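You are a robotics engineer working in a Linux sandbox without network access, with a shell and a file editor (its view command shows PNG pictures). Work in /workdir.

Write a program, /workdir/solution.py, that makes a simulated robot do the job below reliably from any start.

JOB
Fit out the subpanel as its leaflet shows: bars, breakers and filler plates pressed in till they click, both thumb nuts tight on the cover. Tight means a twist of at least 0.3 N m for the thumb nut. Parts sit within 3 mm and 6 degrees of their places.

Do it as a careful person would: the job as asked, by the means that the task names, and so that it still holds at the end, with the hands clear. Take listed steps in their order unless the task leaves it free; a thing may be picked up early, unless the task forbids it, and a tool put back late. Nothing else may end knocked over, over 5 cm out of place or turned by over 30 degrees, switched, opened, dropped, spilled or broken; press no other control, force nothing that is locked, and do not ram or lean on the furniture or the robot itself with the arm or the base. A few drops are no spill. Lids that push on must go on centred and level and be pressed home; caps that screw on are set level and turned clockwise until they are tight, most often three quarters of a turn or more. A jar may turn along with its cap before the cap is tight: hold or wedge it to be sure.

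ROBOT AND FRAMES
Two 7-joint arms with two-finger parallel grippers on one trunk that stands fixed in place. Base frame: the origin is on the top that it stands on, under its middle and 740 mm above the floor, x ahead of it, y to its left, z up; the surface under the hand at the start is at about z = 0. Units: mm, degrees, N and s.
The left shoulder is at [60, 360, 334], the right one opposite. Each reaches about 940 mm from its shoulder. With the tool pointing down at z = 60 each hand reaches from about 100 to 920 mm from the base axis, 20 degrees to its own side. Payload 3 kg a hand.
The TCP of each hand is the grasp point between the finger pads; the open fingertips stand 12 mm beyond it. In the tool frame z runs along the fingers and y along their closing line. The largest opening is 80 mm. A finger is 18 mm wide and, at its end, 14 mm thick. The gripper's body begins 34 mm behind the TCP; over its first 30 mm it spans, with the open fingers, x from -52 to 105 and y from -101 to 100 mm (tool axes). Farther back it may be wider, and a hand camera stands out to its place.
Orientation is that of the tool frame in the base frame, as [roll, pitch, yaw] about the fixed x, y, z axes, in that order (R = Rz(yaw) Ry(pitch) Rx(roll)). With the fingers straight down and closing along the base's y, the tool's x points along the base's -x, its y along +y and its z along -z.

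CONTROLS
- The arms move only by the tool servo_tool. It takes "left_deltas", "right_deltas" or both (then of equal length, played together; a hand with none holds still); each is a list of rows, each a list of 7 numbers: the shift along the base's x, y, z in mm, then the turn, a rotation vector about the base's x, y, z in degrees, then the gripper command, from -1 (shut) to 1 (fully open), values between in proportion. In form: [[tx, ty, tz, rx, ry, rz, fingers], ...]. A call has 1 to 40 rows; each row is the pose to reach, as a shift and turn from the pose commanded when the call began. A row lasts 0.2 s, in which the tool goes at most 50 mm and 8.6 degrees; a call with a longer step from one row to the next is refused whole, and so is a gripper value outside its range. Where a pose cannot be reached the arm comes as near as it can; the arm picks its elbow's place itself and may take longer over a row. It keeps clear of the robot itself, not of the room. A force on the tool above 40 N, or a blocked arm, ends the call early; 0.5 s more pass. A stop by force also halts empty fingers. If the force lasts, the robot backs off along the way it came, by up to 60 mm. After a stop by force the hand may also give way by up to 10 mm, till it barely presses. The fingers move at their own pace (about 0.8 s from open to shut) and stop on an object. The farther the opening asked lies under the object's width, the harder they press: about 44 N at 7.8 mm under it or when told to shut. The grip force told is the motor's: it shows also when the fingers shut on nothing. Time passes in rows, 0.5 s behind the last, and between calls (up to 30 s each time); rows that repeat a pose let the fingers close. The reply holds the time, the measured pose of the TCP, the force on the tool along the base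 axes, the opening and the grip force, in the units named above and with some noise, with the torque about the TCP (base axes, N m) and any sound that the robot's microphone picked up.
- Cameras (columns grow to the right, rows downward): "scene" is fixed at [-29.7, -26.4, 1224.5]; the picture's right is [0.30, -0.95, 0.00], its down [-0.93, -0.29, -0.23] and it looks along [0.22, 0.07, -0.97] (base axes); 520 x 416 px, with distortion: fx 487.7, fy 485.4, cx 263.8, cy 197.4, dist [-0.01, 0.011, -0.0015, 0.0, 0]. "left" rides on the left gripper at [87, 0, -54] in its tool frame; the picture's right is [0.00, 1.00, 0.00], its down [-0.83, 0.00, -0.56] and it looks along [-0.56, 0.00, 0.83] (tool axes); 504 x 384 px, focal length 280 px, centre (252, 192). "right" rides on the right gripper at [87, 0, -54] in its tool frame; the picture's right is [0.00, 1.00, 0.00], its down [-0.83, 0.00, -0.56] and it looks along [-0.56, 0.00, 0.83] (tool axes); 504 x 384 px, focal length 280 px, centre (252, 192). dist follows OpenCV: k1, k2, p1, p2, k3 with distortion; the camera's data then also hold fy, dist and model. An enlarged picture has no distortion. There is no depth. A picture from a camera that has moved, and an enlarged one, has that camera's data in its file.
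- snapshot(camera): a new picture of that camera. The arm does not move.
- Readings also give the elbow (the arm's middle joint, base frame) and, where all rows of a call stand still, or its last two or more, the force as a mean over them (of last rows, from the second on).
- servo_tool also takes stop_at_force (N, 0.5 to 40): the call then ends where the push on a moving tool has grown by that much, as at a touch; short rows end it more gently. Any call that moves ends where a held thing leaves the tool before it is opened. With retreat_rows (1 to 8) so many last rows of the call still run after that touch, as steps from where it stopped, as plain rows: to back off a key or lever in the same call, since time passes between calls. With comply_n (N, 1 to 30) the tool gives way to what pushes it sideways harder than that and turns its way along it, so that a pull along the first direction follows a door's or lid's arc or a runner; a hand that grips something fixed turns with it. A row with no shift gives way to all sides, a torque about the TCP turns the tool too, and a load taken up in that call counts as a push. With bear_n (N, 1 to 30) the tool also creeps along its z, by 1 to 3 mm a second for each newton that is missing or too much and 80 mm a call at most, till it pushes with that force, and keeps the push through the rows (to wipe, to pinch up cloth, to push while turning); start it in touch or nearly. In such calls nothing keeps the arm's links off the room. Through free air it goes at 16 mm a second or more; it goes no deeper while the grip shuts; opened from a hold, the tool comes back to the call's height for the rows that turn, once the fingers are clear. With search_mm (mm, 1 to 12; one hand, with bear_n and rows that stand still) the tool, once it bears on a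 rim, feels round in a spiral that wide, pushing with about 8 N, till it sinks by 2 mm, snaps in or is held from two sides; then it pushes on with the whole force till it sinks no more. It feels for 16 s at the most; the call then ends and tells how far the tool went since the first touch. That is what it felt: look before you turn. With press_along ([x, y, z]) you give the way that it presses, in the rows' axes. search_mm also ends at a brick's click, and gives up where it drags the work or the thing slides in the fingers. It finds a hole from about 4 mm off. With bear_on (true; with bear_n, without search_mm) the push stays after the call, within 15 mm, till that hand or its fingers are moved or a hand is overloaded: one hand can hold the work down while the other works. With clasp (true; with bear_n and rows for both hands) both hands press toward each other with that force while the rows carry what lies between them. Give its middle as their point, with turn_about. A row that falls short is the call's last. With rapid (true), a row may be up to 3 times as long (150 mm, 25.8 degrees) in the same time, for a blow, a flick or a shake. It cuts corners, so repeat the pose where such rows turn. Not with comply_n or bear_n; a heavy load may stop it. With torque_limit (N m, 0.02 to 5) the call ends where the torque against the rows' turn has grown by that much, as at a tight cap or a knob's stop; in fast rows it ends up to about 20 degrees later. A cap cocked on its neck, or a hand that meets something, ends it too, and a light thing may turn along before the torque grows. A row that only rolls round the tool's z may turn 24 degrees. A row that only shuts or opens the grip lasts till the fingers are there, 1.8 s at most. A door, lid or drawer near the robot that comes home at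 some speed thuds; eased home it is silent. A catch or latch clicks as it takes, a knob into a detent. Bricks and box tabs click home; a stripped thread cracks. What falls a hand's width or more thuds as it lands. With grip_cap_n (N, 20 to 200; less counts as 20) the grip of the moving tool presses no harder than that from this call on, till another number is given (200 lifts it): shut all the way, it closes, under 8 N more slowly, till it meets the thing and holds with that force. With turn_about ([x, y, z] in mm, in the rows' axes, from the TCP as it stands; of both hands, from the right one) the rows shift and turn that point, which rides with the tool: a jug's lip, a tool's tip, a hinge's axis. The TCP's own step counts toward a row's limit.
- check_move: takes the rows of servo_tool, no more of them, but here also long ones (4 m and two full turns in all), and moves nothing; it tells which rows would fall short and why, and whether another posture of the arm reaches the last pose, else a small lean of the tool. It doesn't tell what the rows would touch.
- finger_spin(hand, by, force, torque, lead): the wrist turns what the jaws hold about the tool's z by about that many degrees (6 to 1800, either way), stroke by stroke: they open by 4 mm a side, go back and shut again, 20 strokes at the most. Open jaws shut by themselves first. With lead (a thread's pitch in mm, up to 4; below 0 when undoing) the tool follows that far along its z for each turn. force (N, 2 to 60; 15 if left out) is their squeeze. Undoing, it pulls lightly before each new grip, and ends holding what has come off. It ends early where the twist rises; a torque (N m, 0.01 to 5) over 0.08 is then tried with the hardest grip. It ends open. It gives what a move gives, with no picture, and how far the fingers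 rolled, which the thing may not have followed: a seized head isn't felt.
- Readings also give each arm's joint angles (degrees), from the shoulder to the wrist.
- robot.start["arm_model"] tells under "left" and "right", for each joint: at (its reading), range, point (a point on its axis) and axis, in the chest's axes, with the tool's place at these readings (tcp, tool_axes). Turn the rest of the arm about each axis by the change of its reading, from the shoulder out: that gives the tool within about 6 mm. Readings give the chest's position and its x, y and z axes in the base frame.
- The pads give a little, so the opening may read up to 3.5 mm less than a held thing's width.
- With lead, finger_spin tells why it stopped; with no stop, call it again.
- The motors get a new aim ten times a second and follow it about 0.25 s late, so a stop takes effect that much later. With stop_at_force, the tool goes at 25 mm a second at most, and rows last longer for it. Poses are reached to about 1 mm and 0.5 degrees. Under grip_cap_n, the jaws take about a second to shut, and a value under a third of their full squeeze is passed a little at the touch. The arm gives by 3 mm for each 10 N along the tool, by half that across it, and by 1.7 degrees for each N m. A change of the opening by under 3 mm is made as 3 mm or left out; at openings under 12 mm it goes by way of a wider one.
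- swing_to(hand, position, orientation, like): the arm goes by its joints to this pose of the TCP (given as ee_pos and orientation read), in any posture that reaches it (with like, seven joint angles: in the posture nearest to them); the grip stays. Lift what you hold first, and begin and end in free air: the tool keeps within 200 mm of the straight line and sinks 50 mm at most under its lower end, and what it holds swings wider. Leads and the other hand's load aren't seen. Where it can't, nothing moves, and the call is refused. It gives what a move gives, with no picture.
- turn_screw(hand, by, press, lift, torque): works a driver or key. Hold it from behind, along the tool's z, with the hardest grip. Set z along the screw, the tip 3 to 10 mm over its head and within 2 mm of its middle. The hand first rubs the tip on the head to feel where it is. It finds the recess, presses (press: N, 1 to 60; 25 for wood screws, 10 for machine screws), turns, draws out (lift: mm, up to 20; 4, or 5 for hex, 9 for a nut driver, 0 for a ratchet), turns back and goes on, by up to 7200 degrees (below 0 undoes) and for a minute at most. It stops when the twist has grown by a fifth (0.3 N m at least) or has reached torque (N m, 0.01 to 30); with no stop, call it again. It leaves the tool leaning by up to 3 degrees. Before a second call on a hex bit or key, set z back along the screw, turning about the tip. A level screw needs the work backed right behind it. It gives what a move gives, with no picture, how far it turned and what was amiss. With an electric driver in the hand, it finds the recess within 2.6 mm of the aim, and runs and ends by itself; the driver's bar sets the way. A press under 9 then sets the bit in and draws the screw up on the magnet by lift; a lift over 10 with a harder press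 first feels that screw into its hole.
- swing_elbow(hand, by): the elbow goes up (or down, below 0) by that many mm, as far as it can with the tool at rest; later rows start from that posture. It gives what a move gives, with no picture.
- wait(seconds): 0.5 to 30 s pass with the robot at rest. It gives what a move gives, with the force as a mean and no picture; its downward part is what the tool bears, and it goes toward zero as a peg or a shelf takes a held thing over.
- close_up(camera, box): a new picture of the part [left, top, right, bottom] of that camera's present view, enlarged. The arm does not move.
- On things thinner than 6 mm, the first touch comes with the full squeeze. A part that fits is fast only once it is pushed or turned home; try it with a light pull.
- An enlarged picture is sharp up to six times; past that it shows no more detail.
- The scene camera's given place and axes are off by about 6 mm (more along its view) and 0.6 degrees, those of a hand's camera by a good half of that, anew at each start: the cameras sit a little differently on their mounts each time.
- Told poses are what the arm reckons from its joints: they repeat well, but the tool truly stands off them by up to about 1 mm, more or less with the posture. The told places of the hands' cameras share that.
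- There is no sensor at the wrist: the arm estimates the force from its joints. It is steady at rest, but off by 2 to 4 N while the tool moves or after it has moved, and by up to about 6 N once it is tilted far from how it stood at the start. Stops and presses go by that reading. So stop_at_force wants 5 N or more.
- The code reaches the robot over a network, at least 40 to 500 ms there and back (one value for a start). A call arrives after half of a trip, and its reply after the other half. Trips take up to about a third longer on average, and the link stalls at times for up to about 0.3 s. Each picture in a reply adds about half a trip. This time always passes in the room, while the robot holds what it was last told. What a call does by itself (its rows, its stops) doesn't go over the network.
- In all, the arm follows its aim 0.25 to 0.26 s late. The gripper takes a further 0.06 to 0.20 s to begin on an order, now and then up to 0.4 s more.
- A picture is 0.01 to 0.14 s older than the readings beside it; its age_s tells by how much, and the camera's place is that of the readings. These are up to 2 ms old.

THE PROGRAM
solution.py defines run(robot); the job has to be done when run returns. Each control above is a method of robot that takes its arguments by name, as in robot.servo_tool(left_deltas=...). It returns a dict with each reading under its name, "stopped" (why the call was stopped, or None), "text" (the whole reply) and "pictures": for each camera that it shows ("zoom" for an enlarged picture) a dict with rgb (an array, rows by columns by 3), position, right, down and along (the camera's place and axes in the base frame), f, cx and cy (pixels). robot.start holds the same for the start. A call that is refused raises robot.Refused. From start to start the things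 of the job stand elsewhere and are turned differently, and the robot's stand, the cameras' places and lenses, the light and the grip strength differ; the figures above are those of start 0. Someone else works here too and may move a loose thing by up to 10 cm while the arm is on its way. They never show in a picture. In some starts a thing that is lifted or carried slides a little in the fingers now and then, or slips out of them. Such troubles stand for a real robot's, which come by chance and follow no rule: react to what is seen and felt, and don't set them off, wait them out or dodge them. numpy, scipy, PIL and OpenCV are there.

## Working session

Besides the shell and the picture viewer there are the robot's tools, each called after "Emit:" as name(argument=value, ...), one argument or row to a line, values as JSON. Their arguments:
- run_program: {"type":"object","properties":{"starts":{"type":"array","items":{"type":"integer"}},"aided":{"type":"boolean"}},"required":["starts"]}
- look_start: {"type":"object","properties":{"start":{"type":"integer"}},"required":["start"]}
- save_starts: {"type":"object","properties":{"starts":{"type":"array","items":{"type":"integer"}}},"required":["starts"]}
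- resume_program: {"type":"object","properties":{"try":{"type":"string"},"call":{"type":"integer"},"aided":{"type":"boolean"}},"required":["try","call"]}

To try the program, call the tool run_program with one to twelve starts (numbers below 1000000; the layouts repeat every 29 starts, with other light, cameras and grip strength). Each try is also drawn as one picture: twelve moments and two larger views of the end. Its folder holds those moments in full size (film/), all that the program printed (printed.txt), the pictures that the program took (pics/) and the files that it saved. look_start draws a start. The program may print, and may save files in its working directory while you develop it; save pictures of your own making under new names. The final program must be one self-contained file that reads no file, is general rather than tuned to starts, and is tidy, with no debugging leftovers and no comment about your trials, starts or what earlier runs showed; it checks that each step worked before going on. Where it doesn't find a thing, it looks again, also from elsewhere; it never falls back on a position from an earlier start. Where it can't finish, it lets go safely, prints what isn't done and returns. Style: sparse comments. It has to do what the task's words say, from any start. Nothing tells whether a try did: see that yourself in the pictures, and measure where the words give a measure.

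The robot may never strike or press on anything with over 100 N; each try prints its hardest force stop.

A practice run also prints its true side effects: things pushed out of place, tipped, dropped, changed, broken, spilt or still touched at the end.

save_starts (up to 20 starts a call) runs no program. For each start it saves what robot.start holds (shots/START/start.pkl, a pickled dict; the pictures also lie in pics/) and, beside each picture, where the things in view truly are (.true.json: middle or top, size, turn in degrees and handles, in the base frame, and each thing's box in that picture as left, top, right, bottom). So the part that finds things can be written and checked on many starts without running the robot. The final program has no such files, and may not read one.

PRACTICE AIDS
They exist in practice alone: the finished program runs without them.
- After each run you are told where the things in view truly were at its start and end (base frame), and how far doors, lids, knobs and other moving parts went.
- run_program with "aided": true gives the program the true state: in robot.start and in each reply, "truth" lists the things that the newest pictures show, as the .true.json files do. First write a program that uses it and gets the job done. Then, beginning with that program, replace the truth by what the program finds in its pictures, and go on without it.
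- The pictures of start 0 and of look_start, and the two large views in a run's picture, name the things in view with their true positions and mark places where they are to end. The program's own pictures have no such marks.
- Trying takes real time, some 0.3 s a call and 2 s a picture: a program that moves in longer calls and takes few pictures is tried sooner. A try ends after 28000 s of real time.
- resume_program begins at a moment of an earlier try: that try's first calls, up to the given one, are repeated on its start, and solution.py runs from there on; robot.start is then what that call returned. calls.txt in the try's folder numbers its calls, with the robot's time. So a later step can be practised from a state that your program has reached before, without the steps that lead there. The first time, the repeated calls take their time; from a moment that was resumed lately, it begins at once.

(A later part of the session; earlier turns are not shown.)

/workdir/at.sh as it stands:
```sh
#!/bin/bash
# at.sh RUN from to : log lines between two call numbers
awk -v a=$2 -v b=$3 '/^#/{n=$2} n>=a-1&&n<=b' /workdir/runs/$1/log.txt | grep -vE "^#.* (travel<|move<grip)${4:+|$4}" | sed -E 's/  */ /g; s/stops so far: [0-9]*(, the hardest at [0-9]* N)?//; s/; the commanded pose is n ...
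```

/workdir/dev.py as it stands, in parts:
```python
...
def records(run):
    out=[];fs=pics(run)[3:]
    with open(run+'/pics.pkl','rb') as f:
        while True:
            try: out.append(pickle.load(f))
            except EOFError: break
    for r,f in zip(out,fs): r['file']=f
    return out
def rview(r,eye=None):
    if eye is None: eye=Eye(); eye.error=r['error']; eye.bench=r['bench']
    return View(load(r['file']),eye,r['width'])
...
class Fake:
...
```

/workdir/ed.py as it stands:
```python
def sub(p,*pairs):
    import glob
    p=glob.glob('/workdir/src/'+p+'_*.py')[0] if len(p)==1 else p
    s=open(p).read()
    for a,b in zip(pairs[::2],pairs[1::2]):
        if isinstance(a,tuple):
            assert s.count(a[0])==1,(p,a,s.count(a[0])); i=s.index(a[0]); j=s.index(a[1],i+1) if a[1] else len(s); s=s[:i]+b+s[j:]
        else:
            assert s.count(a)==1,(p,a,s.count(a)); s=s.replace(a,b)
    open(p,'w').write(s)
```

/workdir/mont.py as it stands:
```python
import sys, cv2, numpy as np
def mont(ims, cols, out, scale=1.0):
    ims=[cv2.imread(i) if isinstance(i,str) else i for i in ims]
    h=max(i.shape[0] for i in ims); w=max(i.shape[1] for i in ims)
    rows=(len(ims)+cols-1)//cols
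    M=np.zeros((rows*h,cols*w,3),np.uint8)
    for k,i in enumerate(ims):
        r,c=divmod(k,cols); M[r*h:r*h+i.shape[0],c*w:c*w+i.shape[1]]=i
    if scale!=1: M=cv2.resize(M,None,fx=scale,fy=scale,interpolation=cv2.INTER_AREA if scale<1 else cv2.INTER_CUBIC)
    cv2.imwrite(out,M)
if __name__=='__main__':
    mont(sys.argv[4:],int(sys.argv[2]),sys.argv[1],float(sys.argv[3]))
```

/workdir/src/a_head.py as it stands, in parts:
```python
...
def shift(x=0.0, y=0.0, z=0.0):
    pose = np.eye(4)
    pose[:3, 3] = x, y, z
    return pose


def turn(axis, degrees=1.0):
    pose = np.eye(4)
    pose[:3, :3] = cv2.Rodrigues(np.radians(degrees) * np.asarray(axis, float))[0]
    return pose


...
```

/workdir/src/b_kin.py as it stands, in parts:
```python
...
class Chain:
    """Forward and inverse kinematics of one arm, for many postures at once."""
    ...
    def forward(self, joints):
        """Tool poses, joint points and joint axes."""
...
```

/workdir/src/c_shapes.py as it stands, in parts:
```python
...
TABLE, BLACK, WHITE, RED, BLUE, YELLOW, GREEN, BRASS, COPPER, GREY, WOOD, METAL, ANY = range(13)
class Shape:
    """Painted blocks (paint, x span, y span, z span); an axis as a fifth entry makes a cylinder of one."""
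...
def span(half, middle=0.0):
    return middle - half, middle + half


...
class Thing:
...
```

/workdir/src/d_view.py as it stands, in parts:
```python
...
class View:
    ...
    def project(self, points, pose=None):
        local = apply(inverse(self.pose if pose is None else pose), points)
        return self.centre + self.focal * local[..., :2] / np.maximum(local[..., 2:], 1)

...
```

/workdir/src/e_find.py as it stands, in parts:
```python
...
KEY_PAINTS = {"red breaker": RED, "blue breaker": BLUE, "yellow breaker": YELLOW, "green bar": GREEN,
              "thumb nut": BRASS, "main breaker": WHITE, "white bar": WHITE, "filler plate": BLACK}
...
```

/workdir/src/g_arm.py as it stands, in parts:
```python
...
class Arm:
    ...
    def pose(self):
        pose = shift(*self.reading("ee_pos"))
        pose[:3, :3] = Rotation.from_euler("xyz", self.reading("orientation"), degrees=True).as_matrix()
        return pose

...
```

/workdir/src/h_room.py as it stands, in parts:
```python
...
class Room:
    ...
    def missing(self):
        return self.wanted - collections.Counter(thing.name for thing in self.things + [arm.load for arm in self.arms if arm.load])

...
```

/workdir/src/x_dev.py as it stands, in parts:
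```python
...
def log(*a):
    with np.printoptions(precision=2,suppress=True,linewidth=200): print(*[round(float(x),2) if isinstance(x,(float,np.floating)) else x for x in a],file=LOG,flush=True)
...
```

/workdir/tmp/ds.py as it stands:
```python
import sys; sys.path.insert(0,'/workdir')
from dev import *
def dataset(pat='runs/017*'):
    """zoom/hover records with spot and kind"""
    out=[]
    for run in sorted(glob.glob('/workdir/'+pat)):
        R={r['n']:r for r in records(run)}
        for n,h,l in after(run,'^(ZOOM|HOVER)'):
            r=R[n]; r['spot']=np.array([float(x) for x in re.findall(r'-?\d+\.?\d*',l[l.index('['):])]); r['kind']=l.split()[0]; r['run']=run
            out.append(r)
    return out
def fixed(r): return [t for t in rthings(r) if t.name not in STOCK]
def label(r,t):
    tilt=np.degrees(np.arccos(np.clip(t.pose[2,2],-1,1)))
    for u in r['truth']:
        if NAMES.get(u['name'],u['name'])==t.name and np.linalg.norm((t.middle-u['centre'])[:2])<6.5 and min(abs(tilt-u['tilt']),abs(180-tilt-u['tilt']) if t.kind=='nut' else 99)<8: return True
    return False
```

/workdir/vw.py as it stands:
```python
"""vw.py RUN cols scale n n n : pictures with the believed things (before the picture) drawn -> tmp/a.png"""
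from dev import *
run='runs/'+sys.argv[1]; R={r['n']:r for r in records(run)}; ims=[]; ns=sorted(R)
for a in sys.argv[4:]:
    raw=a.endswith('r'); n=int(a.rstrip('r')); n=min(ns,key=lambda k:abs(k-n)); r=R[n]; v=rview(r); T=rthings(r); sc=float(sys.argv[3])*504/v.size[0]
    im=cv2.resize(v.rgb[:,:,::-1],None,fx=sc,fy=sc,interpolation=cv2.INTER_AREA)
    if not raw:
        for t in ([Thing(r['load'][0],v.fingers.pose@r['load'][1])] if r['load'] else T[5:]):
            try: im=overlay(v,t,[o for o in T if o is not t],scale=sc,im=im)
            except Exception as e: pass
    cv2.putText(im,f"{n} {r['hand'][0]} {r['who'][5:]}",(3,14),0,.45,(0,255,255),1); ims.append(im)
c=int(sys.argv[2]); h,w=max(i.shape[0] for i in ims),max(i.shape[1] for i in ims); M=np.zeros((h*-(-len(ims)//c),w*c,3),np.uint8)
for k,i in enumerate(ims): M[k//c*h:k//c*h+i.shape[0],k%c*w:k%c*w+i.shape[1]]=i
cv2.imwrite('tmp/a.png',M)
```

View /workdir/tmp/a.png

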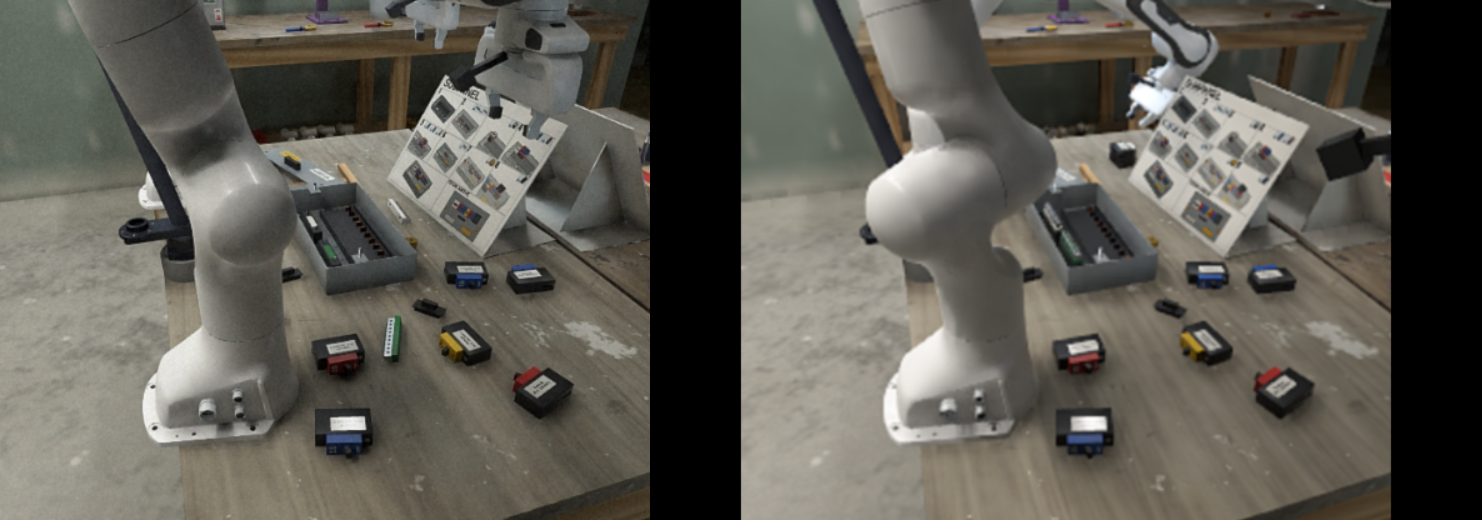

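```bash
cd /workdir && export OMP_NUM_THREADS=1; python3 - <<'E'
from ed import sub
sub('c','''Thing("back of the bench", shift(750) @ turn(Y, 28), Shape((ANY, (0, 150), span(1000), (0, 300)))),''','''Thing("back of the bench", np.eye(4), Shape((ANY, (780, 1100), span(1000), (0, 320)))),''')
E
cat src/e_find.py; grep -nE "locate.*main|tumbled" runs/028_start94/log.txt | sed -E 's/  */ /g' | grep -v None | sed -n '5,26p' | cut -c1-170
```

```text
# ---------------------------------------------------------------- finding things

# How things come to rest, and how likely each way is.
RESTS = {
    "breaker": [(np.eye(4), 1), (turn(Y, -90), 1), (turn(Y, 90), 1), *[(turn(X, angle), 0.85) for angle in (90, -90, 137, -137, -155)]],
    "bar": [(np.eye(4), 1), (turn(X, 102), 1), (turn(X, 180), 0.6)],
    "plate": [(np.eye(4), 1), (turn(Y, 80), 0.9), (turn(Y, 122), 0.9), (turn(Y, 180), 0.7)],
    "nut": [(np.eye(4), 1), *[(turn(X, angle), 0.9) for angle in (90, 49, 180)]],
}
KEY_PAINTS = {"red breaker": RED, "blue breaker": BLUE, "yellow breaker": YELLOW, "green bar": GREEN,
              "thumb nut": BRASS, "main breaker": WHITE, "white bar": WHITE, "filler plate": BLACK}
WORK_LOW, WORK_HIGH = np.array([-40, -680]), np.array([780, 820])
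TRUST = operator.attrgetter("trust")


def settled(shape, pose, floor=0.0):
    return shift(z=floor - apply(pose, shape.edges[0])[:, 2].min()) @ pose


def search(view, name, spot, others, spread, floor=0.0, yaws=range(0, 360, 15)):
    """Tries the thing in all its resting poses round a spot; gives the best scores with their poses and odds."""
    shape = SHAPES[name]
    thing, origin = Thing(name, np.eye(4)), view.pose[:3, 3]
    cell = max(1.5, 0.38 * np.sqrt(shape.radius), shape.radius / 24)
    inner = int(1.25 * shape.radius / cell) + 2
    outer = inner + int(spread / cell)
    ticks = np.arange(-outer, outer + 1) * cell
    plane = np.stack(np.meshgrid(spot[0] + ticks, spot[1] + ticks, [floor + 15]), -1)[:, :, 0]
    rays, pixels = unit(plane - origin), view.project(plane)
    depth, behind, _ = (v.reshape(plane.shape[:2]) for v in cast([view.fingers, *others], origin, rays.reshape(-1, 3)))
    misfits = np.array([sample(image, pixels) for image in view.misfits])
    clear = view.inside(pixels) & (behind != ANY) & (origin[2] + depth * rays[..., 2] < floor + 8)
    unexplained = np.take_along_axis(misfits, behind[None], 0)[0] * clear
    gains = ((unexplained - misfits) * clear).astype(np.float32)
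    core = rays[outer - inner:outer + inner + 1, outer - inner:outer + inner + 1]

    def attempt(lying, yaw):
        pose = shift(*spot[:2]) @ turn(Z, yaw) @ lying
        _, paints, hit = (v.reshape(core.shape[:2]) for v in cast([thing.at(pose)], origin, core.reshape(-1, 3)))
        body = (hit == 0).astype(np.float32)
        score = -0.5 * cv2.matchTemplate(unexplained, cv2.dilate(body, np.ones((5, 5))) - body, cv2.TM_CCORR)
        for paint in set(shape.paints) - {ANY}:
            score += cv2.matchTemplate(gains[paint], (paints == paint).astype(np.float32), cv2.TM_CCORR)
        _, best, _, place = cv2.minMaxLoc(score)
        return best * cell ** 2, shift(*(np.array(place) - (outer - inner)) * cell) @ pose, yaw

    results, by_score = [], operator.itemgetter(0)
    for rest, odds in RESTS.get(thing.kind, [(np.eye(4), 1)]):
        lying = settled(shape, rest, floor)
        lying = shift(*-apply(lying, shape.middle)[:2]) @ lying
        rough = max((attempt(lying, yaw) for yaw in yaws), key=by_score)[2]
        score, pose, _ = max((attempt(lying, rough + fine) for fine in range(-9, 10, 3)), key=by_score)
        results.append((score * odds, pose, odds))
    return sorted(results, key=by_score, reverse=True)


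def agreement(view, thing, others):
    """How well the picture's colours bear out the thing (1 at best), the area they explain and the share in sight."""
    origin = view.pose[:3, 3]
    corners = view.project(apply(thing.pose, thing.shape.corners))
    scale = view.focal / apply(inverse(view.pose), thing.middle)[2]
    cell = max(0.8, thing.shape.radius / 50)
    low, high = np.clip([corners.min(0) - 6 * scale, corners.max(0) + 6 * scale], -view.size, 2 * view.size)
    if scale <= 0 or (high - low).min() < 3 * cell * scale:
        return 0.0, 0.0, 0.0
    pixels = np.stack(np.meshgrid(*[np.arange(a, b, cell * scale) for a, b in zip(low, high)]), -1)
    rays = view.rays(pixels).reshape(-1, 3)
    depth, paints, _ = (v.reshape(pixels.shape[:2]) for v in cast([thing], origin, rays))
    back, behind, _ = (v.reshape(pixels.shape[:2]) for v in cast([view.fingers, *others], origin, rays))
    body = np.isfinite(depth)
    seen = body & (depth < back + 1) & view.inside(pixels) & (paints != ANY)
    if seen.sum() < 20:
        return 0.0, 0.0, 0.0
    misfits = np.array([sample(image, pixels) for image in view.misfits])
    own, other = (np.take_along_axis(misfits, v[None], 0)[0] for v in (paints, behind))
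    # Upright faces are lit by the bench and take on its colour.
    height = np.where(body, depth, 0) * rays[:, 2].reshape(body.shape)
    own = np.where(np.hypot(*np.gradient(height)) > 0.4 * cell, np.minimum(own, misfits[TABLE] + 0.1), own)
    ring = (cv2.dilate(body.astype(np.uint8), np.ones((11, 11))) > cv2.dilate(body.astype(np.uint8), np.ones((5, 5))))
    ring &= view.inside(pixels) & (behind != ANY)
    spill = other[ring].sum() / max(ring.sum(), 20)
    worst = max(own[seen & (paints == paint)].sum() / max((seen & (paints == paint)).sum(), 0.1 * seen.sum())
                for paint in np.unique(paints[seen]))
    gain = ((other - own)[seen].sum() - 0.5 * other[ring].sum()) * cell ** 2
    return 1 - max(0.5 * (own[seen].mean() + worst), 0.8 * spill), gain, seen.sum() / body.sum()


def spots(view, paint, others):
    """Middles of the patches of a paint that nothing known accounts for, the largest first."""
    pixels = np.argwhere((view.misfits[paint] < 0.3) & (view.misfits[TABLE] > 0.6))[:, ::-1]
    origin, rays = view.pose[:3, 3], view.rays(pixels)
    ground = origin + rays * ((15 - origin[2]) / np.minimum(rays[:, 2:], -0.1))
    keep = ((ground[:, :2] > WORK_LOW) & (ground[:, :2] < WORK_HIGH)).all(1) & (rays[:, 2] < -0.7)
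    pixels, rays, ground = pixels[keep], rays[keep], ground[keep]
    scale = view.focal / origin[2]
    for nudge in 4 * np.array([X, -X, Y, -Y]):
        keep = cast([view.fingers, *others], origin + nudge, rays)[1] == TABLE
        pixels, rays, ground = pixels[keep], rays[keep], ground[keep]
    mask = np.zeros(view.size[::-1], np.uint8)
    mask[pixels[:, 1], pixels[:, 0]] = 1
    labels = cv2.connectedComponents(cv2.dilate(mask, np.ones((int(6 * scale) + 1,) * 2)))[1][pixels[:, 1], pixels[:, 0]]
    areas = np.bincount(labels) / scale ** 2
    least = 400 if paint in (BLACK, WHITE) else 120
    return [np.median(ground[labels == k], 0) for k in np.argsort(-areas) if least < areas[k] < 6000]


def judged(view, name, pose, others):
    """The thing fitted from that pose, with how far it can be trusted and how much of the picture it explains."""
    thing, fits = Thing(name, pose), []
    for yaw in (0, 8, -8):
        guess = thing.at(nudged(pose, np.r_[0, 0, 0, yaw * Z], shift(*thing.middle)))
        fits.append(fit(guess, [view], others, reaches=(5, 4, 2.5, 1.5, 1)))
        if not 0.4 < fits[0][1] < 0.7:
            break
    thing.pose, share = max(fits, key=operator.itemgetter(1))
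    if thing.kind == "bar" and share > 0.4:
        slid = [fit(thing.at(thing.pose @ shift(x)), [view], others, reaches=(2, 1)) for x in (0, -10, 10, -20, 20)]
        thing.pose, share = max(slid, key=lambda trial: trial[1] + agreement(view, thing.at(trial[0]), others)[0] / 2)
    match, gain, sight = agreement(view, thing, others)
    possible = gaps(thing.pose[None], thing.shape, others)[0] > -7
    thing.trust = match * share * min(1, sight / 0.8) * possible
    return thing, gain * (0.5 + share) * match


def locate(view, names, spot, others, spread=45, hint=None):
    """The best borne-out thing with one of the names near the spot; None if there is none."""
    best, most = None, 0.0
    for name in names:
        found = search(view, name, spot, others, spread)
        guesses = [(pose, odds) for score, pose, odds in found[:4] if score > max(50, 0.6 * found[0][0])]
        for pose, odds in guesses + ([] if hint is None else [(hint.pose, 1.05)]):
            thing, merit = judged(view, name, pose, others)
            if thing.trust > (np.clip(0.6 * hint.trust, 0.18, 0.3) if odds > 1 else 0.42) and merit * odds > most:
                best, most, thing.trust = thing, merit * odds, thing.trust * min(1, odds)
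    return best


class Survey:
    """A view, with how much better than the known things each paint explains its pixels."""

    def __init__(self, view, others):
        self.view, misfits = view, np.array(view.misfits)[:, ::2, ::2]
        self.rays = view.rays(np.stack(np.meshgrid(*[np.arange(0, size, 2) for size in view.size]), -1))
        hits = cast([view.fingers, *others], view.pose[:3, 3], self.rays.reshape(-1, 3))
        self.depth, behind, _ = (values.reshape(misfits.shape[1:]) for values in hits)
        known = np.take_along_axis(misfits, behind[None], 0)
        shaded = np.where(np.isin(behind, (GREY, WHITE, METAL)), misfits[BLACK] + 0.15, 1)
        self.gains = (np.minimum(known, shaded) - misfits) * (behind != ANY)
        self.gains[WHITE:COPPER] *= 2

    def seeds(self, paint, count):
        """Points that may lie on something unknown of this paint."""
        odds = cv2.erode(self.gains[paint], np.ones((3, 3))).clip(1e-3).astype(float).ravel() ** 4
        rays, origin = CHANCE.choice(self.rays.reshape(-1, 3), count, p=odds / odds.sum()), self.view.pose[:3, 3]
        return origin + rays * (CHANCE.uniform(5, 105, (count, 1)) - origin[2]) / rays[:, 2:]

    def score(self, poses, points, normals, paints):
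        local = (inverse(self.view.pose) @ poses).astype(np.float32)
        places = local[:, :3, :3] @ points.T.astype(np.float32) + local[:, :3, 3:]
        depth = np.linalg.norm(places, axis=1)
        facing = -(local[:, :3, :3] @ normals.T.astype(np.float32) * places).sum(1) / depth
        pixels = (self.view.centre[:, None] + self.view.focal * places[:, :2] / places[:, 2:]).transpose(0, 2, 1)
        inside = self.view.inside(pixels)
        columns, rows = (pixels / 2 + 0.5).astype(int).transpose(2, 0, 1) * inside
        return (self.gains[paints, rows, columns] * facing.clip(0) * inside * (depth < self.depth[rows, columns] + 3)).sum(1)


def tumbled(views, name, others):
    """A part at whatever height and tilt it has come to rest, as well as views from several sides bear one out."""
    shape, surveys = SHAPES[name], [Survey(view, others) for view in views]
    points, _, paints = shape.skin
    ground = np.stack(np.meshgrid(*map(np.arange, WORK_LOW, WORK_HIGH, (3, 3)), [0], indexing="ij"), -1)[:, :, 0]
    heights = 1e6 - cast(others, 1e6 * Z, unit(ground - 1e6 * Z).reshape(-1, 3))[0].reshape(ground.shape[:2])

    def score(poses, stride=1):
        x, y, z = (poses[:, :3, :3] @ points[::stride].T + poses[:, :3, 3:]).transpose(1, 0, 2)
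        sunk = sample(heights, (np.stack([y, x], -1) - WORK_LOW[::-1]) / 3) - z
        seen = [survey.score(poses, *[values[::stride] for values in shape.skin]) for survey in surveys]
        return np.mean(seen, 0) - (sunk / 10 - 0.2).clip(0, 1).sum(1)

    def shaken(poses, size):
        jolts = np.tile(np.eye(4), (len(poses), 1, 1))
        jolts[:, :3, :3] = Rotation.from_rotvec(CHANCE.normal(0, 2 * size / shape.radius, (len(poses), 3))).as_matrix()
        jolts[:, :3, 3] = shape.middle - jolts[:, :3, :3] @ shape.middle + CHANCE.normal(0, size, (len(poses), 3))
        return poses @ jolts

    poses = np.tile(np.eye(4), (8000 * len(views), 1, 1))
    poses[:, :3, :3] = Rotation.from_quat(CHANCE.normal(size=(len(poses), 4))).as_matrix()
    anchors = CHANCE.choice(points[paints == KEY_PAINTS[name]], len(poses))
    poses[:, :3, 3] = np.concatenate([survey.seeds(KEY_PAINTS[name], 8000) for survey in surveys]) - (poses[:, :3, :3] @ anchors[..., None])[..., 0]
    scores = score(poses, 5)
    for count, size, stride in ((400, 0.12, 3), (100, 0.06, 2), (30, 0.025, 1)):
        poses = poses[np.argsort(-scores)[:count]]
        scores = score(poses, stride)
        for _ in range(50):
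            trials = shaken(poses, size * shape.radius)
            gained = score(trials, stride) - scores
            poses[gained > 0], scores = trials[gained > 0], scores + gained.clip(0)
    found = []
    for pose in poses[np.argsort(-scores)]:
        part = Thing(name, pose)
        if len(found) < 10 and all(max(apart(nearest_twin(part, other.pose), other.pose)) > 8 for other in found):
            part.pose, share = fit(part, views, others, FREE, (6, 5, 4, 3, 2, 1.5, 1))
            matches, gains, sights = np.transpose([agreement(view, part, others) for view in views])
            possible = abs(gaps(part.pose[None], shape, others)[0]) < 7 and gains.sum() > 0
            part.trust = share * (matches @ sights) / max(sights.sum(), 1.5) * possible
            found.append(part)
    return max(found, key=TRUST)


def twins(thing):
    """The thing's pose and all others that its symmetry makes the same."""
    if thing.kind == "nut":
        return [thing.pose @ turn(Z, yaw) for yaw in range(0, 360, 30)]
    return [thing.pose, thing.pose @ turn(Z, 180)] if thing.kind in ("bar", "plate") else [thing.pose]


def nearest_twin(thing, pose):
    twin = min(twins(thing), key=lambda twin: apart(twin, pose)[1])
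    return twin @ turn(Z, between(twin, pose)[3:] @ twin[:3, 2]) if thing.kind == "nut" else twin
408:# 298 r look<find_tumbled<account close_up
411:# 301 r look<find_tumbled<account close_up
414:# 304 r look<find_tumbled<account close_up
415: tumbled 4.3s main breaker [ 582.72 -171.89 38.95] z [ 0.99 0.15 -0.01] x [ 0.06 -0.45 -0.89] 0.57
418:# 307 r look<find_tumbled<account close_up
421:# 310 r look<find_tumbled<account close_up
424:# 313 r look<find_tumbled<account close_up
425: tumbled 4.4s main breaker [ 583.82 -171.7 38.09] z [ 0.99 0.15 -0.02] x [ 0.05 -0.46 -0.89] 0.52
431: locate 1.6s ['main breaker'] [ 583.82 -171.7 38.09] -> main breaker [ 583.14 -172.93 38.09] z [ 0.99 0.15 -0.02] x [ 0.05 -0.46 -0.89] 0.62
511:# 365 r look<find_tumbled<account close_up
514:# 368 r look<find_tumbled<account close_up
517:# 371 r look<find_tumbled<account close_up
518: tumbled 4.9s main breaker [ 582.59 -172.01 38.64] z [ 0.99 0.15 -0.01] x [ 0.06 -0.45 -0.89] 0.5
521:# 374 r look<find_tumbled<account close_up
524:# 377 r look<find_tumbled<account close_up
527:# 380 r look<find_tumbled<account close_up
528: tumbled 4.6s main breaker [ 582.79 -172.05 38.15] z [ 0.99 0.15 -0.01] x [ 0.06 -0.45 -0.89] 0.52
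534: locate 1.6s ['main breaker'] [ 582.79 -172.05 38.15] -> main breaker [ 582.22 -173.12 38.15] z [ 0.99 0.15 -0.01] x [ 0.06 -0.45 -0.89] 0.64
587:# 421 r look<find_tumbled<account close_up
590:# 424 r look<find_tumbled<account close_up
593:# 427 r look<find_tumbled<account close_up
594: tumbled 4.2s main breaker [ 622.44 -226.33 35.84] z [-0.09 0.06 0.99] x [0.98 0.2 0.07] 0.06
```

```bash
cd /workdir && export OMP_NUM_THREADS=1; grep -E "^(>> take_stock|SETBACK)|locate.*main| tumbled " runs/028_start94/log.txt | awk '/SETBACK 395/{f=1} f' | sed -E 's/  */ /g; s/\[ /[/g' | grep -E "SETBACK|\[(6[789]|7)[0-9]+\.[0-9]* +-?[0-9]{1,2}\." | head -14 | cut -c1-190; grep -B1 -E "locate.*main.*\] +\[ ?(6[789]|7)[0-9]+\.[0-9]* +-?[0-9]{1,2}\." runs/028_start94/log.txt | grep "^#" | awk '{printf "%s ", $2}'; cat src/d_view.py
```

```text
SETBACK 395 the right arm did not get through: stopped (right hand): the held thing left the tool; the commanded pose is now the measured one
SETBACK 395 the main breaker slipped out of the fingers
SETBACK 544 no main breaker was found
SETBACK 659 the main breaker is not where it was
SETBACK 798 no main breaker was found
SETBACK 913 the main breaker is not where it was
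SETBACK 1046 no main breaker was found
SETBACK 1149 no main breaker was found
SETBACK 1261 no main breaker was found
SETBACK 1378 the main breaker is not where it was
SETBACK 1511 no main breaker was found
SETBACK 1609 no main breaker was found
SETBACK 1702 no main breaker was found
SETBACK 1812 no main breaker was found


# ---------------------------------------------------------------- pictures and edge fitting

# Each paint against the bench, in logarithms: least, usual and most brightness, then red over green and green over blue.
LOOKS = np.array([
    [-0.9, 0.0, 0.25, 0.0, 0.0],
    [-4.0, -0.9, -0.3, -0.06, -0.11],
    [0.1, 0.45, 2.0, -0.05, -0.08],
    [-1.5, -0.32, 0.3, 0.9, -0.05],
    [-1.5, -0.2, 0.3, -0.42, -0.63],
    [-1.3, -0.13, 0.7, 0.15, 1.15],
    [-1.5, -0.3, 0.3, -0.62, 0.3],
    [-1.3, -0.08, 0.7, 0.17, 0.66],
    [-1.0, -0.2, 0.7, 0.45, 0.35],
    [-0.5, 0.1, 0.5, -0.09, -0.135],
    [-0.7, 0.08, 0.4, 0.15, 0.24],
    [-1.0, 0.1, 2.0, -0.05, -0.1],
    [-9.0, 0.0, 9.0, 0.0, 0.0],
])
TINTS = np.exp(LOOKS[:, [1, 3, 4]] @ np.array([[3, 3, 3], [2, -1, -1], [1, 1, -2]]) / 3)
NEUTRAL, WARM = np.array([-0.06, -0.11]), np.array([0.6, 0.8])
NEAR = 150.0


def tones(rgb):
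    logs = np.log(rgb + 6.0)
    return logs.mean(-1), -np.diff(logs, axis=-1)


class Eye:
    """A hand's camera: how it truly sits on its mount, and how it sees the bench's colour."""

    MOUNT = np.array([[0, -0.8268, -0.5625, 87], [1, 0, 0, 0], [0, -0.5625, 0.8268, -54], [0, 0, 0, 1]])

    def __init__(self):
        self.error = np.eye(4)
        self.bench = np.array([140.0, 130.0, 115.0])

    def learn_bench(self, views, things, rank=0.5):
        """Takes the colour of this rank in warmth, among all that no known thing hides."""
        ground, colours = np.stack(np.meshgrid(np.arange(100, 540, 8), np.arange(-400, 400, 8), [0]), -1)[:, :, 0], []
        for view in views:
            origin, pixels = view.pose[:3, 3], view.project(ground)
            bare = cast([view.fingers, *things], origin, unit(ground - origin).reshape(-1, 3))[1] == TABLE
            colours.append(sample(view.smooth, pixels)[view.inside(pixels) & bare.reshape(ground.shape[:2])])
        colours = np.concatenate(colours)
        warmth = tones(colours)[1].sum(1)
        self.bench = colours[np.abs(warmth - np.quantile(warmth, rank)) < 0.03].mean(0)


class View:
    def __init__(self, picture, eye, opening=80.0):
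        self.eye, self.rgb, self.focal = eye, picture["rgb"], picture["f"]
        self.centre = np.array([picture["cx"], picture["cy"]]) - 0.5
        self.size = np.array(self.rgb.shape[1::-1])
        self.told = shift(*picture["position"])
        self.told[:3, :3] = np.transpose([picture["right"], picture["down"], picture["along"]])
        self.smooth = cv2.GaussianBlur(self.rgb.astype(np.float32), (0, 0), 1.0)
        self.fingers = Thing("fingers", self.told @ inverse(Eye.MOUNT), Shape(*finger_blocks(opening, 1.0)))

    @property
    def pose(self):
        return self.told @ self.eye.error

    def project(self, points, pose=None):
        local = apply(inverse(self.pose if pose is None else pose), points)
        return self.centre + self.focal * local[..., :2] / np.maximum(local[..., 2:], 1)

    def rays(self, pixels):
        flat = (pixels - self.centre) / self.focal
        return unit(np.concatenate([flat, np.ones_like(flat[..., :1])], -1)) @ self.pose[:3, :3].T

    def inside(self, pixels, margin=2):
        return ((pixels >= margin) & (pixels <= self.size - 1 - margin)).all(-1)

    def misfits(self):
        """For each paint a picture of how badly the pixels match it, from 0 to 1."""
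        (light, hue), (bench_light, bench_hue) = tones(self.smooth), tones(self.eye.bench)
        light, hue = (light - bench_light).astype(np.float32), (hue - bench_hue).astype(np.float32)
        glare = np.clip((self.smooth.max(2) - 235) / 15, 0, 1)
        light += 0.2 * np.clip((self.smooth.mean(2) - 205) / 45, 0, 1)

        def level(values, weight):
            small = cv2.resize(np.dstack([values, weight > 0]) * weight[..., None], None, fx=1 / 8, fy=1 / 8, interpolation=cv2.INTER_AREA)
            small = cv2.GaussianBlur(small, (0, 0), min(self.focal / 45, 25))
            return cv2.resize(small[..., :-1] / (small[..., -1:] + 0.03), self.size)

        for first in (True, False, False):
            bare = (np.linalg.norm(hue - 0.3 * (hue @ WARM)[..., None] * WARM, axis=2) < 0.045) & (light > -1.2) & (light < 0.6)
            if bare.mean() > 0.15:
                light -= first * np.quantile(light[bare], 0.6)
                weight = bare * np.exp(-np.square(light / np.where(light > 0, 0.22, 0.35)))
                hue -= level(hue, weight)
                light -= level(light, weight)
        noise = 0.02 + 1.2 / (self.smooth.mean(2) + 6)
        out = []
        for paint, (least, _, most, *usual) in enumerate(LOOKS[:ANY].astype(np.float32)):
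            off, width = hue - usual, noise
            if RED <= paint <= COPPER:
                vivid = (usual - NEUTRAL).astype(np.float32)
                off = off - np.clip(off @ vivid / (vivid @ vivid), -0.5, 0.5)[..., None] * vivid
                width = noise + 0.06 * np.linalg.norm(vivid)
            elif paint in (WHITE, METAL):
                width = noise + 0.12 * np.clip(light - 0.1, 0, 0.3)
            elif paint == BLACK:
                width = noise + 0.15 * np.maximum(0, -0.5 - light) + 0.4 * np.maximum(0, -1.2 - light)
            square = (off ** 2).sum(2) / width ** 2 + ((light - np.clip(light, least, most)) / 0.12) ** 2
            misfit = np.clip((square - 1) / 8, 0, 1)
            out.append((misfit * (1 - 0.8 * glare) if paint in (WHITE, YELLOW, BRASS, METAL) else misfit).astype(np.float32))
        out[BRASS] = np.minimum(out[BRASS], out[WHITE] + 0.4)
        return out + [np.full_like(light, 0.3)]


def sample(image, pixels):
    return cv2.remap(image, pixels.astype(np.float32), None, cv2.INTER_LINEAR, borderMode=cv2.BORDER_REPLICATE)


@dataclass
class Edges:
    """Edge points of a model, and where across each the picture shows that edge."""
    view: View
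    points: np.ndarray
    normals: np.ndarray
    found: np.ndarray
    scale: np.ndarray
    weight: np.ndarray

    def misses(self, pose, camera=None):
        pixels = self.view.project(apply(pose, self.points), camera)
        return ((pixels - self.found) * self.normals).sum(1) / self.scale


def find_edges(view, thing, others, reach):
    """Looks for each visible change of paint, and from nearby for each crease, within `reach` mm of where the model has it."""
    local, ways = thing.shape.edges
    points, origin = apply(thing.pose, local), view.pose[:3, 3]
    across = np.cross(unit(points - origin), ways @ thing.pose[:3, :3].T)
    keep = view.inside(view.project(points), 6) & (np.linalg.norm(across, axis=1) > 0.3)
    local, points, across = local[keep], points[keep], unit(across[keep])
    scene = [thing, view.fingers, *others]
    distance, near = np.linalg.norm(points - origin, axis=1), np.linalg.norm(thing.middle - origin) < NEAR
    (depth_a, paint_a, hit_a), (depth_b, paint_b, hit_b) = (
        cast(scene, origin, unit(points + side * across - origin)) for side in (-0.25, 0.25))
    hidden_a, hidden_b = depth_a < distance - 2, depth_b < distance - 2
    crease = (np.abs(depth_a + depth_b - 2 * distance) > 0.2) & near
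    keep = (((paint_a != paint_b) | crease) & ((hit_a == 0) | (hit_b == 0)) & (hit_a != 1) & (hit_b != 1)
            & ~(hidden_a & hidden_b) & ~(hidden_a & (hit_a != 0)) & ~(hidden_b & (hit_b != 0)))
    local, points, across, paint_a, paint_b = (v[keep] for v in (local, points, across, paint_a, paint_b))
    pixels = view.project(points)
    normals = view.project(points + across) - pixels
    tangents = unit(view.project(points + np.cross(across, unit(points - origin))) - pixels)
    normals -= tangents * (normals * tangents).sum(1, keepdims=True)
    scale, normals = np.linalg.norm(normals, axis=1), unit(normals)
    if not len(points):
        return Edges(view, local, normals, pixels, scale, scale)
    count = int(np.clip(reach * np.median(scale), 2, 30)) * 2 + 2
    steps = np.arange(-count, count + 1) / 2
    lines = pixels[:, None] + steps[:, None] * normals[:, None]
    strips = [sample(view.smooth, lines + k * tangents[:, None]) / view.eye.bench for k in (-1.5, 0, 1.5)]
    profile = sum(strips) / 3
    slope = np.gradient(profile, 0.5, axis=1)
    response = np.einsum("nkc,nc->nk", slope, unit(TINTS[paint_b] - TINTS[paint_a]))
    vague = (np.maximum(paint_a, paint_b) >= METAL) | (np.minimum(paint_a, paint_b) == TABLE) & np.isin(paint_a + paint_b, (BRASS, GREY))
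    vague |= near & ((paint_a == BLACK) == (paint_b == BLACK))
    response[vague] = np.linalg.norm(slope[vague], axis=2)
    if near:
        response = (response - np.linalg.norm(strips[2] - strips[0], axis=2) / 3) / np.minimum(1, 0.2 + profile.mean(2))
    best = (response * np.exp(-0.5 * (2 * steps / count) ** 2))[:, 1:-1].argmax(1) + 1
    before, peak, after = (response[np.arange(len(best)), best + k] for k in (-1, 0, 1))
    offset = steps[best] + np.clip(0.25 * (after - before) / np.maximum(2 * peak - before - after, 1e-6), -0.75, 0.75)
    weight = np.clip(peak / 0.06 - 0.2, 0, 1) * (np.abs(best - count) < count - 1) * np.where(vague, 0.6, 1)
    return Edges(view, local, normals, pixels + offset[:, None] * normals, scale, weight)


RESTING, FREE = (50, 50, 0.02, 0.02, 0.02, 50), (50,) * 6


def nudged(pose, step, pivot):
    return pivot @ stepped(np.eye(4), step) @ inverse(pivot) @ pose


def fit(thing, views, others, slack=RESTING, reaches=(4, 2.5, 1.5, 1), pivot=None):
    """The pose that lays the model's edges on the pictures', and the share of the edges that were found there."""
    step, pivot, share = np.zeros(6), shift(*thing.middle) if pivot is None else pivot, 0.0
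    for reach in reaches:
        found = [find_edges(view, thing.at(nudged(thing.pose, step, pivot)), others, reach) for view in views]
        weight = np.concatenate([edges.weight for edges in found])
        if weight.sum() < 8:
            return thing.pose, 0.0

        def misses(trial):
            return np.concatenate([edges.misses(nudged(thing.pose, trial, pivot)) for edges in found])

        step = robust_solve(misses, step, weight, reach / 4, slack)
        tolerance = np.concatenate([np.maximum(0.7, 0.8 / edges.scale) for edges in found])
        normals = np.concatenate([edges.normals for edges in found])
        rarity = (normals @ np.linalg.inv(normals.T @ normals + (5 + 0.05 * len(normals)) * np.eye(2)) * normals).sum(1)
        share = np.average((np.abs(misses(step)) < tolerance) & (weight > 0.1), weights=rarity)
    return nudged(thing.pose, step, pivot), share


def robust_solve(misses, guess, weight, spread, slack):
    """Gauss-Newton with Cauchy weights; `slack` is how far each unknown may plausibly lie from zero."""
    miss = misses(guess)
    jacobian = np.transpose([(misses(guess + 0.01 * probe) - miss) / 0.01 for probe in np.eye(len(guess))])
    prior, step = 1 / np.square(slack), np.zeros(len(guess))
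    for width in (4 * spread, 2 * spread, spread, spread, spread):
        trust = weight / (1 + ((miss + jacobian @ step) / width) ** 2)
        step = -np.linalg.solve(jacobian.T * trust @ jacobian + np.diag(prior), jacobian.T * trust @ miss + prior * guess)
    return guess + step


def calibrate(panel, views):
    """Fits the mount of the views' camera and the panel's pose together; gives the share of edges found, and both."""
    eye, pivot = views[0].eye, shift(*panel.middle)
    eye.error, slack = np.eye(4), np.r_[RESTING, 10, 10, 10, 1, 1, 1]
    for reach in (8, 6, 4, 2.5, 1.5, 1, 1):
        found = [find_edges(view, panel, [BENCH], reach) for view in views]

        def misses(trial):
            pose, error = nudged(panel.pose, trial[:6], pivot), stepped(eye.error, trial[6:])
            return np.concatenate([edges.misses(pose, edges.view.told @ error) for edges in found])

        step = robust_solve(misses, np.zeros(12), np.concatenate([edges.weight for edges in found]), reach / 4, slack)
        panel.pose, eye.error = nudged(panel.pose, step[:6], pivot), stepped(eye.error, step[6:])
    return fit(panel, views, [BENCH], reaches=(1,))[1], panel.pose, eye.error
```

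```bash
cd /workdir && export OMP_NUM_THREADS=1; W=170 ./at.sh 028_start94 388 396 | head -20; cat > tmp/m2.py <<'E'
import sys; sys.path.insert(0,'/workdir')
from dev import *
run='runs/028_start94'
for r in records(run):
    if not 395<r['n']<700: continue
    t=[t for t in r['truth'] if 'main' in t['name']]
    if t:
        v=rview(r); c=np.array(t[0]['centre'])
        print(r['n'],r['who'],c,t[0]['tilt'],v.pose[:3,3].round(),v.project(c).round(),round(v.focal))
E
python3 tmp/m2.py | head -24
```

```text
# 387 r move<feel<pick 737.9 [610.4 -151.5 66.4] F [1.1 1.4 3. ] w 61.8 s10
# 388 r move<feel<pick 739.3 [605.5 -154.7 66.2] F [2.6 1. 0. ] w 61.8 s10
# 390 r move<dip<__exit__ 743.5 [605.1 -154.6 166. ] F [0.7 2.1 -0.2] w 45.6 
# 391 r look<gauge<gauge close_up
 gauge 0.1s True 0.94 0.94 [-32.16 -0.19 59.22] [0.71 -0. -0.71]
>> set_down [500.05 -340. 0. ] [0. 0. 1.]
# 392 r swing<travel<hover 756.2 [322.5 59.1 805.5] F [1. -2.2 -5.1] w 45.6 
# 393 r swing<travel<hover 758.7 [571.7 -69.8 449.3] F [-0.5 0. -3.7] w 45.6 
# 395 r swing<travel<hover 760.1 [593.9 -209.6 282.4] F [0.2 0.3 -1.1] w 0.0 heard: thud stopped (right hand): the held thing left the tool
SETBACK 395 the right arm did not get through: stopped (right hand): the held thing left the tool
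SETBACK 395 the main breaker slipped out of the fingers
>> take_stock [574.4 -204.93] ['main breaker']
# 396 r swing<travel<face 766.0 [560.4 -204.9 248.9] F [0. -1.5 0.9] w 0.0 
398 look<take_stock<g [703. -22.  32.] 139 [ 609. -206.  334.] [74. 69.] 280
399 look<take_stock<g [703. -22.  32.] 139 [ 609. -206.  334.] [-236.   13.] 711
400 look<take_stock<g [703. -22.  32.] 139 [ 609. -206.  334.] [183. 170.] 691
403 look<take_stock<g [703. -22.  32.] 139 [ 722. -206.  375.] [102. 178.] 280
404 look<take_stock<g [703. -22.  32.] 139 [ 722. -206.  375.] [-218.   43.] 829
405 look<take_stock<g [703. -22.  32.] 139 [ 722. -206.  375.] [263. 211.] 813
408 look<take_stock<g [703. -22.  32.] 139 [612. -96. 375.] [190.  84.] 280
409 look<take_stock<g [703. -22.  32.] 139 [612. -96. 375.] [-212.   15.] 802
410 look<take_stock<g [703. -22.  32.] 139 [612. -96. 375.] [259. 199.] 785
413 look<take_stock<g [703. -22.  32.] 139 [ 491. -234.  374.] [  6. 161.] 280
414 look<take_stock<g [703. -22.  32.] 139 [ 491. -234.  374.] [-208.  401.] 783
417 look<take_stock<g [703. -22.  32.] 139 [ 600. -344.  375.] [ 20. 283.] 280
418 look<take_stock<g [703. -22.  32.] 139 [ 600. -344.  375.] [-198.  408.] 824
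421 look<find_tumbled<account [703. -22.  32.] 139 [ 465. -267.  373.] [322. 323.] 323
424 look<find_tumbled<account [703. -22.  32.] 139 [ 572. -330.  372.] [156. 311.] 323
427 look<find_tumbled<account [703. -22.  32.] 139 [ 682. -144.  372.] [143. -35.] 323
430 look<find_tumbled<account [703. -22.  32.] 139 [ 542. -271.  265.] [471. 442.] 498
433 look<find_tumbled<account [703. -22.  32.] 139 [ 621. -318.  265.] [128. 478.] 497
436 look<find_tumbled<account [703. -22.  32.] 139 [ 622. -136.  265.] [ 486. -366.] 498
441 look<take_stock<g [703. -22.  32.] 139 [494. 409. 377.] [138. 488.] 280
445 look<take_stock<g [703. -22.  32.] 139 [197. 356. 378.] [-245.  232.] 280
446 look<take_stock<g [703. -22.  32.] 139 [197. 356. 378.] [-994.  653.] 788
450 look<take_stock<g [703. -22.  32.] 139 [183. 112. 378.] [155. 531.] 280
453 look<take_stock<g [703. -22.  32.] 139 [495.  85. 377.] [ 71. 220.] 280Exception ignored on flushing sys.stdout:
BrokenPipeError: [Errno 32] Broken pipe
```

```bash
cd /workdir && export OMP_NUM_THREADS=1; python3 vw.py 028_start94 3 0.8 400r 405r 410r 408r 404r 409r
```

```text
(no output)
```

View /workdir/tmp/a.png

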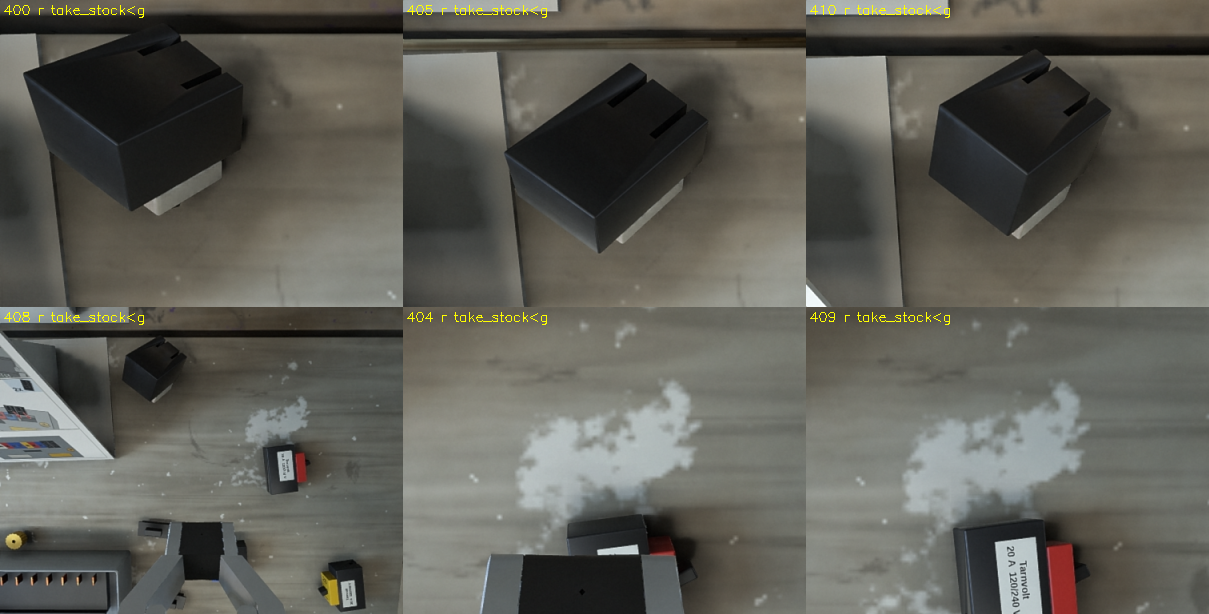

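```bash
cd /workdir && export OMP_NUM_THREADS=1; python3 - <<'E'
from ed import sub
sub('c','''Shape((ANY, (780, 1100), span(1000), (0, 320)))),''','''Shape((ANY, (820, 1100), span(1000), (0, 200)), (ANY, (780, 1100), span(1000), (200, 300)))),''')
sub('h','''                    alike = [name for name in names if KEY_PAINTS[name] == paint]
''','''                    alike = [name for name in names if KEY_PAINTS[name] == paint]
                    alike += [name for name in self.missing() if name.endswith("breaker") and paint == BLACK]
''')
E
python3 - <<'E'
import glob,re,numpy as np
Z=[]
for d in sorted(glob.glob('/workdir/runs/028*')):
    on=False
    for l in open(d+'/log.txt'):
        if l.startswith('>> '):
            on=l.split()[1] in('set_down','seat'); 
            if on: Z.append([0,d[-4:],0,0,l.split()[1]])
        if l.startswith('SETBACK'): on=False
        m=re.match(r'# (\d+) . swing<travel<hover \S+ \[(.*?)\]',l)
        if on and m: 
            z=float(m[2].split()[2]); Z[-1][3]+=1
            if z>Z[-1][0]: Z[-1][0]=z; Z[-1][2]=int(m[1])
z=np.array([a[0] for a in Z]); print(len(z),np.histogram(z,[0,200,250,300,400,500,1000])); print(sorted(Z)[::-1][:14])
E
```

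```text
326 (array([223,  21,  15,  18,  16,  33]), array([   0,  200,  250,  300,  400,  500, 1000]))
[[918.4, 'rt92', 623, 4, 'set_down'], [918.1, 't105', 821, 4, 'set_down'], [908.1, 'rt93', 717, 4, 'set_down'], [805.5, 'rt94', 392, 3, 'set_down'], [749.2, 't106', 318, 3, 'set_down'], [737.9, 'rt92', 703, 2, 'set_down'], [735.0, 't106', 526, 2, 'set_down'], [709.8, 't100', 665, 2, 'set_down'], [709.8, 'rt99', 540, 2, 'set_down'], [709.3, 't106', 754, 2, 'set_down'], [682.1, 't100', 765, 2, 'set_down'], [671.6, 't105', 367, 3, 'set_down'], [609.1, 't105', 750, 3, 'set_down'], [598.6, 't106', 351, 3, 'set_down']]
```

```bash
cd /workdir && export OMP_NUM_THREADS=1; cat tmp/t16.py | head -20; cat > tmp/m3.py <<'E'
import sys; sys.path.insert(0,'/workdir')
from dev import *
for s,n in [(92,623),(105,821),(93,717),(106,318),(92,703),(106,526),(100,665),(99,540),(106,754),(100,765),(105,367),(105,750),(106,351)]:
    R=records(f'runs/028_start{s}')
    a=[r for r in R if r['n']<n][-1]; b=[r for r in R if r['n']>n][0]
    ch=Chain(Fake(s).start,a['hand']); T=ch.forward(np.array([a['joints'],b['joints']]))[0]
    print(s,a['hand'][0],a['joints'].round(),b['joints'].round(),T[0,:3,3].round(),T[1,:3,3].round())
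E
python3 tmp/m3.py
```

```text
from ds import *
from multiprocessing import Pool
def work(run):
    T,E,w=world(run); room=Fitter(Fake(0)); room.things+=T; room.panel=T[0]; out=[run[-3:]]
    for name,place in STEPS:
        parts=room.named(name); t=time.time()
        if not parts: continue
        ok=[p for p in parts if room.best_pick(p,[])]
        if not ok:
            way=best_drag(room.arms,parts[0],room.others(parts[0]))
            out.append(f'{name} {parts[0].middle[:2].round()} '+(f'{way[0].arm.hand[0]} w{way[0].grasp.width:.0f} lean{leans((way[0].pose@way[0].grasp.pose)[None])[0]:.0f} {(parts[0].at(way[1][-1]).middle-parts[0].middle)[:2].round()} {between(way[0].pose,way[1][-1])[5]:.0f}' if way else 'NONE')+f' {time.time()-t:.0f}s |')
        room.things.remove((ok or parts)[0])
    return ' '.join(out)
if __name__=='__main__':
    with Pool(2) as p: print('\n'.join(p.map(work,sorted(sum([glob.glob('/workdir/runs/'+a) for a in sys.argv[1:]],[])))))
92 l [ 60.  42.  12.  91. -20.  93. -11.] [  36.   18.   14.  127.   49.   58. -136.] [ 299. -125.  118.] [308. -95. 160.]
105 l [ 58.  22.  14. 124. -30.  42. -55.] [ -8.  16.  -2. 131.  17.  44.  37.] [ 262. -151.  116.] [552. 420. 117.]
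93 r [ 13.  25.   6. 120.  32.  70.  30.] [  18.   16.    4.  125.   -7.   84. -184.] [ 474. -114.  118.] [ 429. -235.  160.]
106 l [ 58.  18.  16. 124.  -8.  39.   2.] [ -2.   9.  -4. 136.   1.  34. -98.] [ 213. -182.  155.] [561. 419. 154.]
92 r [-10.  19.   0. 130.  36.  68.  26.] [   2.   22.    2.  116.    2.   87. -177.] [ 493. -341.  117.] [ 489. -319.  161.]
106 r [ 10.  27.   1. 116. -14.  81. -12.] [  -8.   13.   -3.  131.   35.   74. -154.] [ 502. -329.  117.] [ 486. -350.  161.]
100 r [ 3. 37.  2. 97.  3. 91.  5.] [  -0.   19.    3.  121.   22.   80. -158.] [ 563. -300.  118.] [ 490. -265.  159.]
99 r [20. 45.  4. 83. -6. 96. -4.] [  12.   16.    5.  126.   31.   74. -152.] [ 576. -161.  116.] [ 449. -145.  159.]
106 r [  9.   7.   4. 150.  79.  44.  33.] [  16.   10.    6.  134.   15.   79. -166.] [ 442. -186.  118.] [ 370. -180.  160.]
100 r [  1.   1.  -0. 157.  47.  58.  22.] [   5.   23.    5.  114.    6.   88. -172.] [ 350. -262.  118.] [ 489. -260.  161.]
105 l [-16.  28.  -1. 112.  30.  78.  26.] [  45.   45.   27.   83.  -32.  102. -191.] [554. 423. 126.] [ 361. -124.  160.]
105 l [-17.  36.  -0.  99.  20.  86.  20.] [  54.   43.   15.   81.   -4.  102. -170.] [576. 451. 117.] [ 286. -148.  160.]
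106 l [-18.  18.  -3. 124.  47.  67.  38.] [ 52.  45.   3.  96. -20.  -7.  15.] [559. 425. 157.] [ 481. -308.  161.]
```

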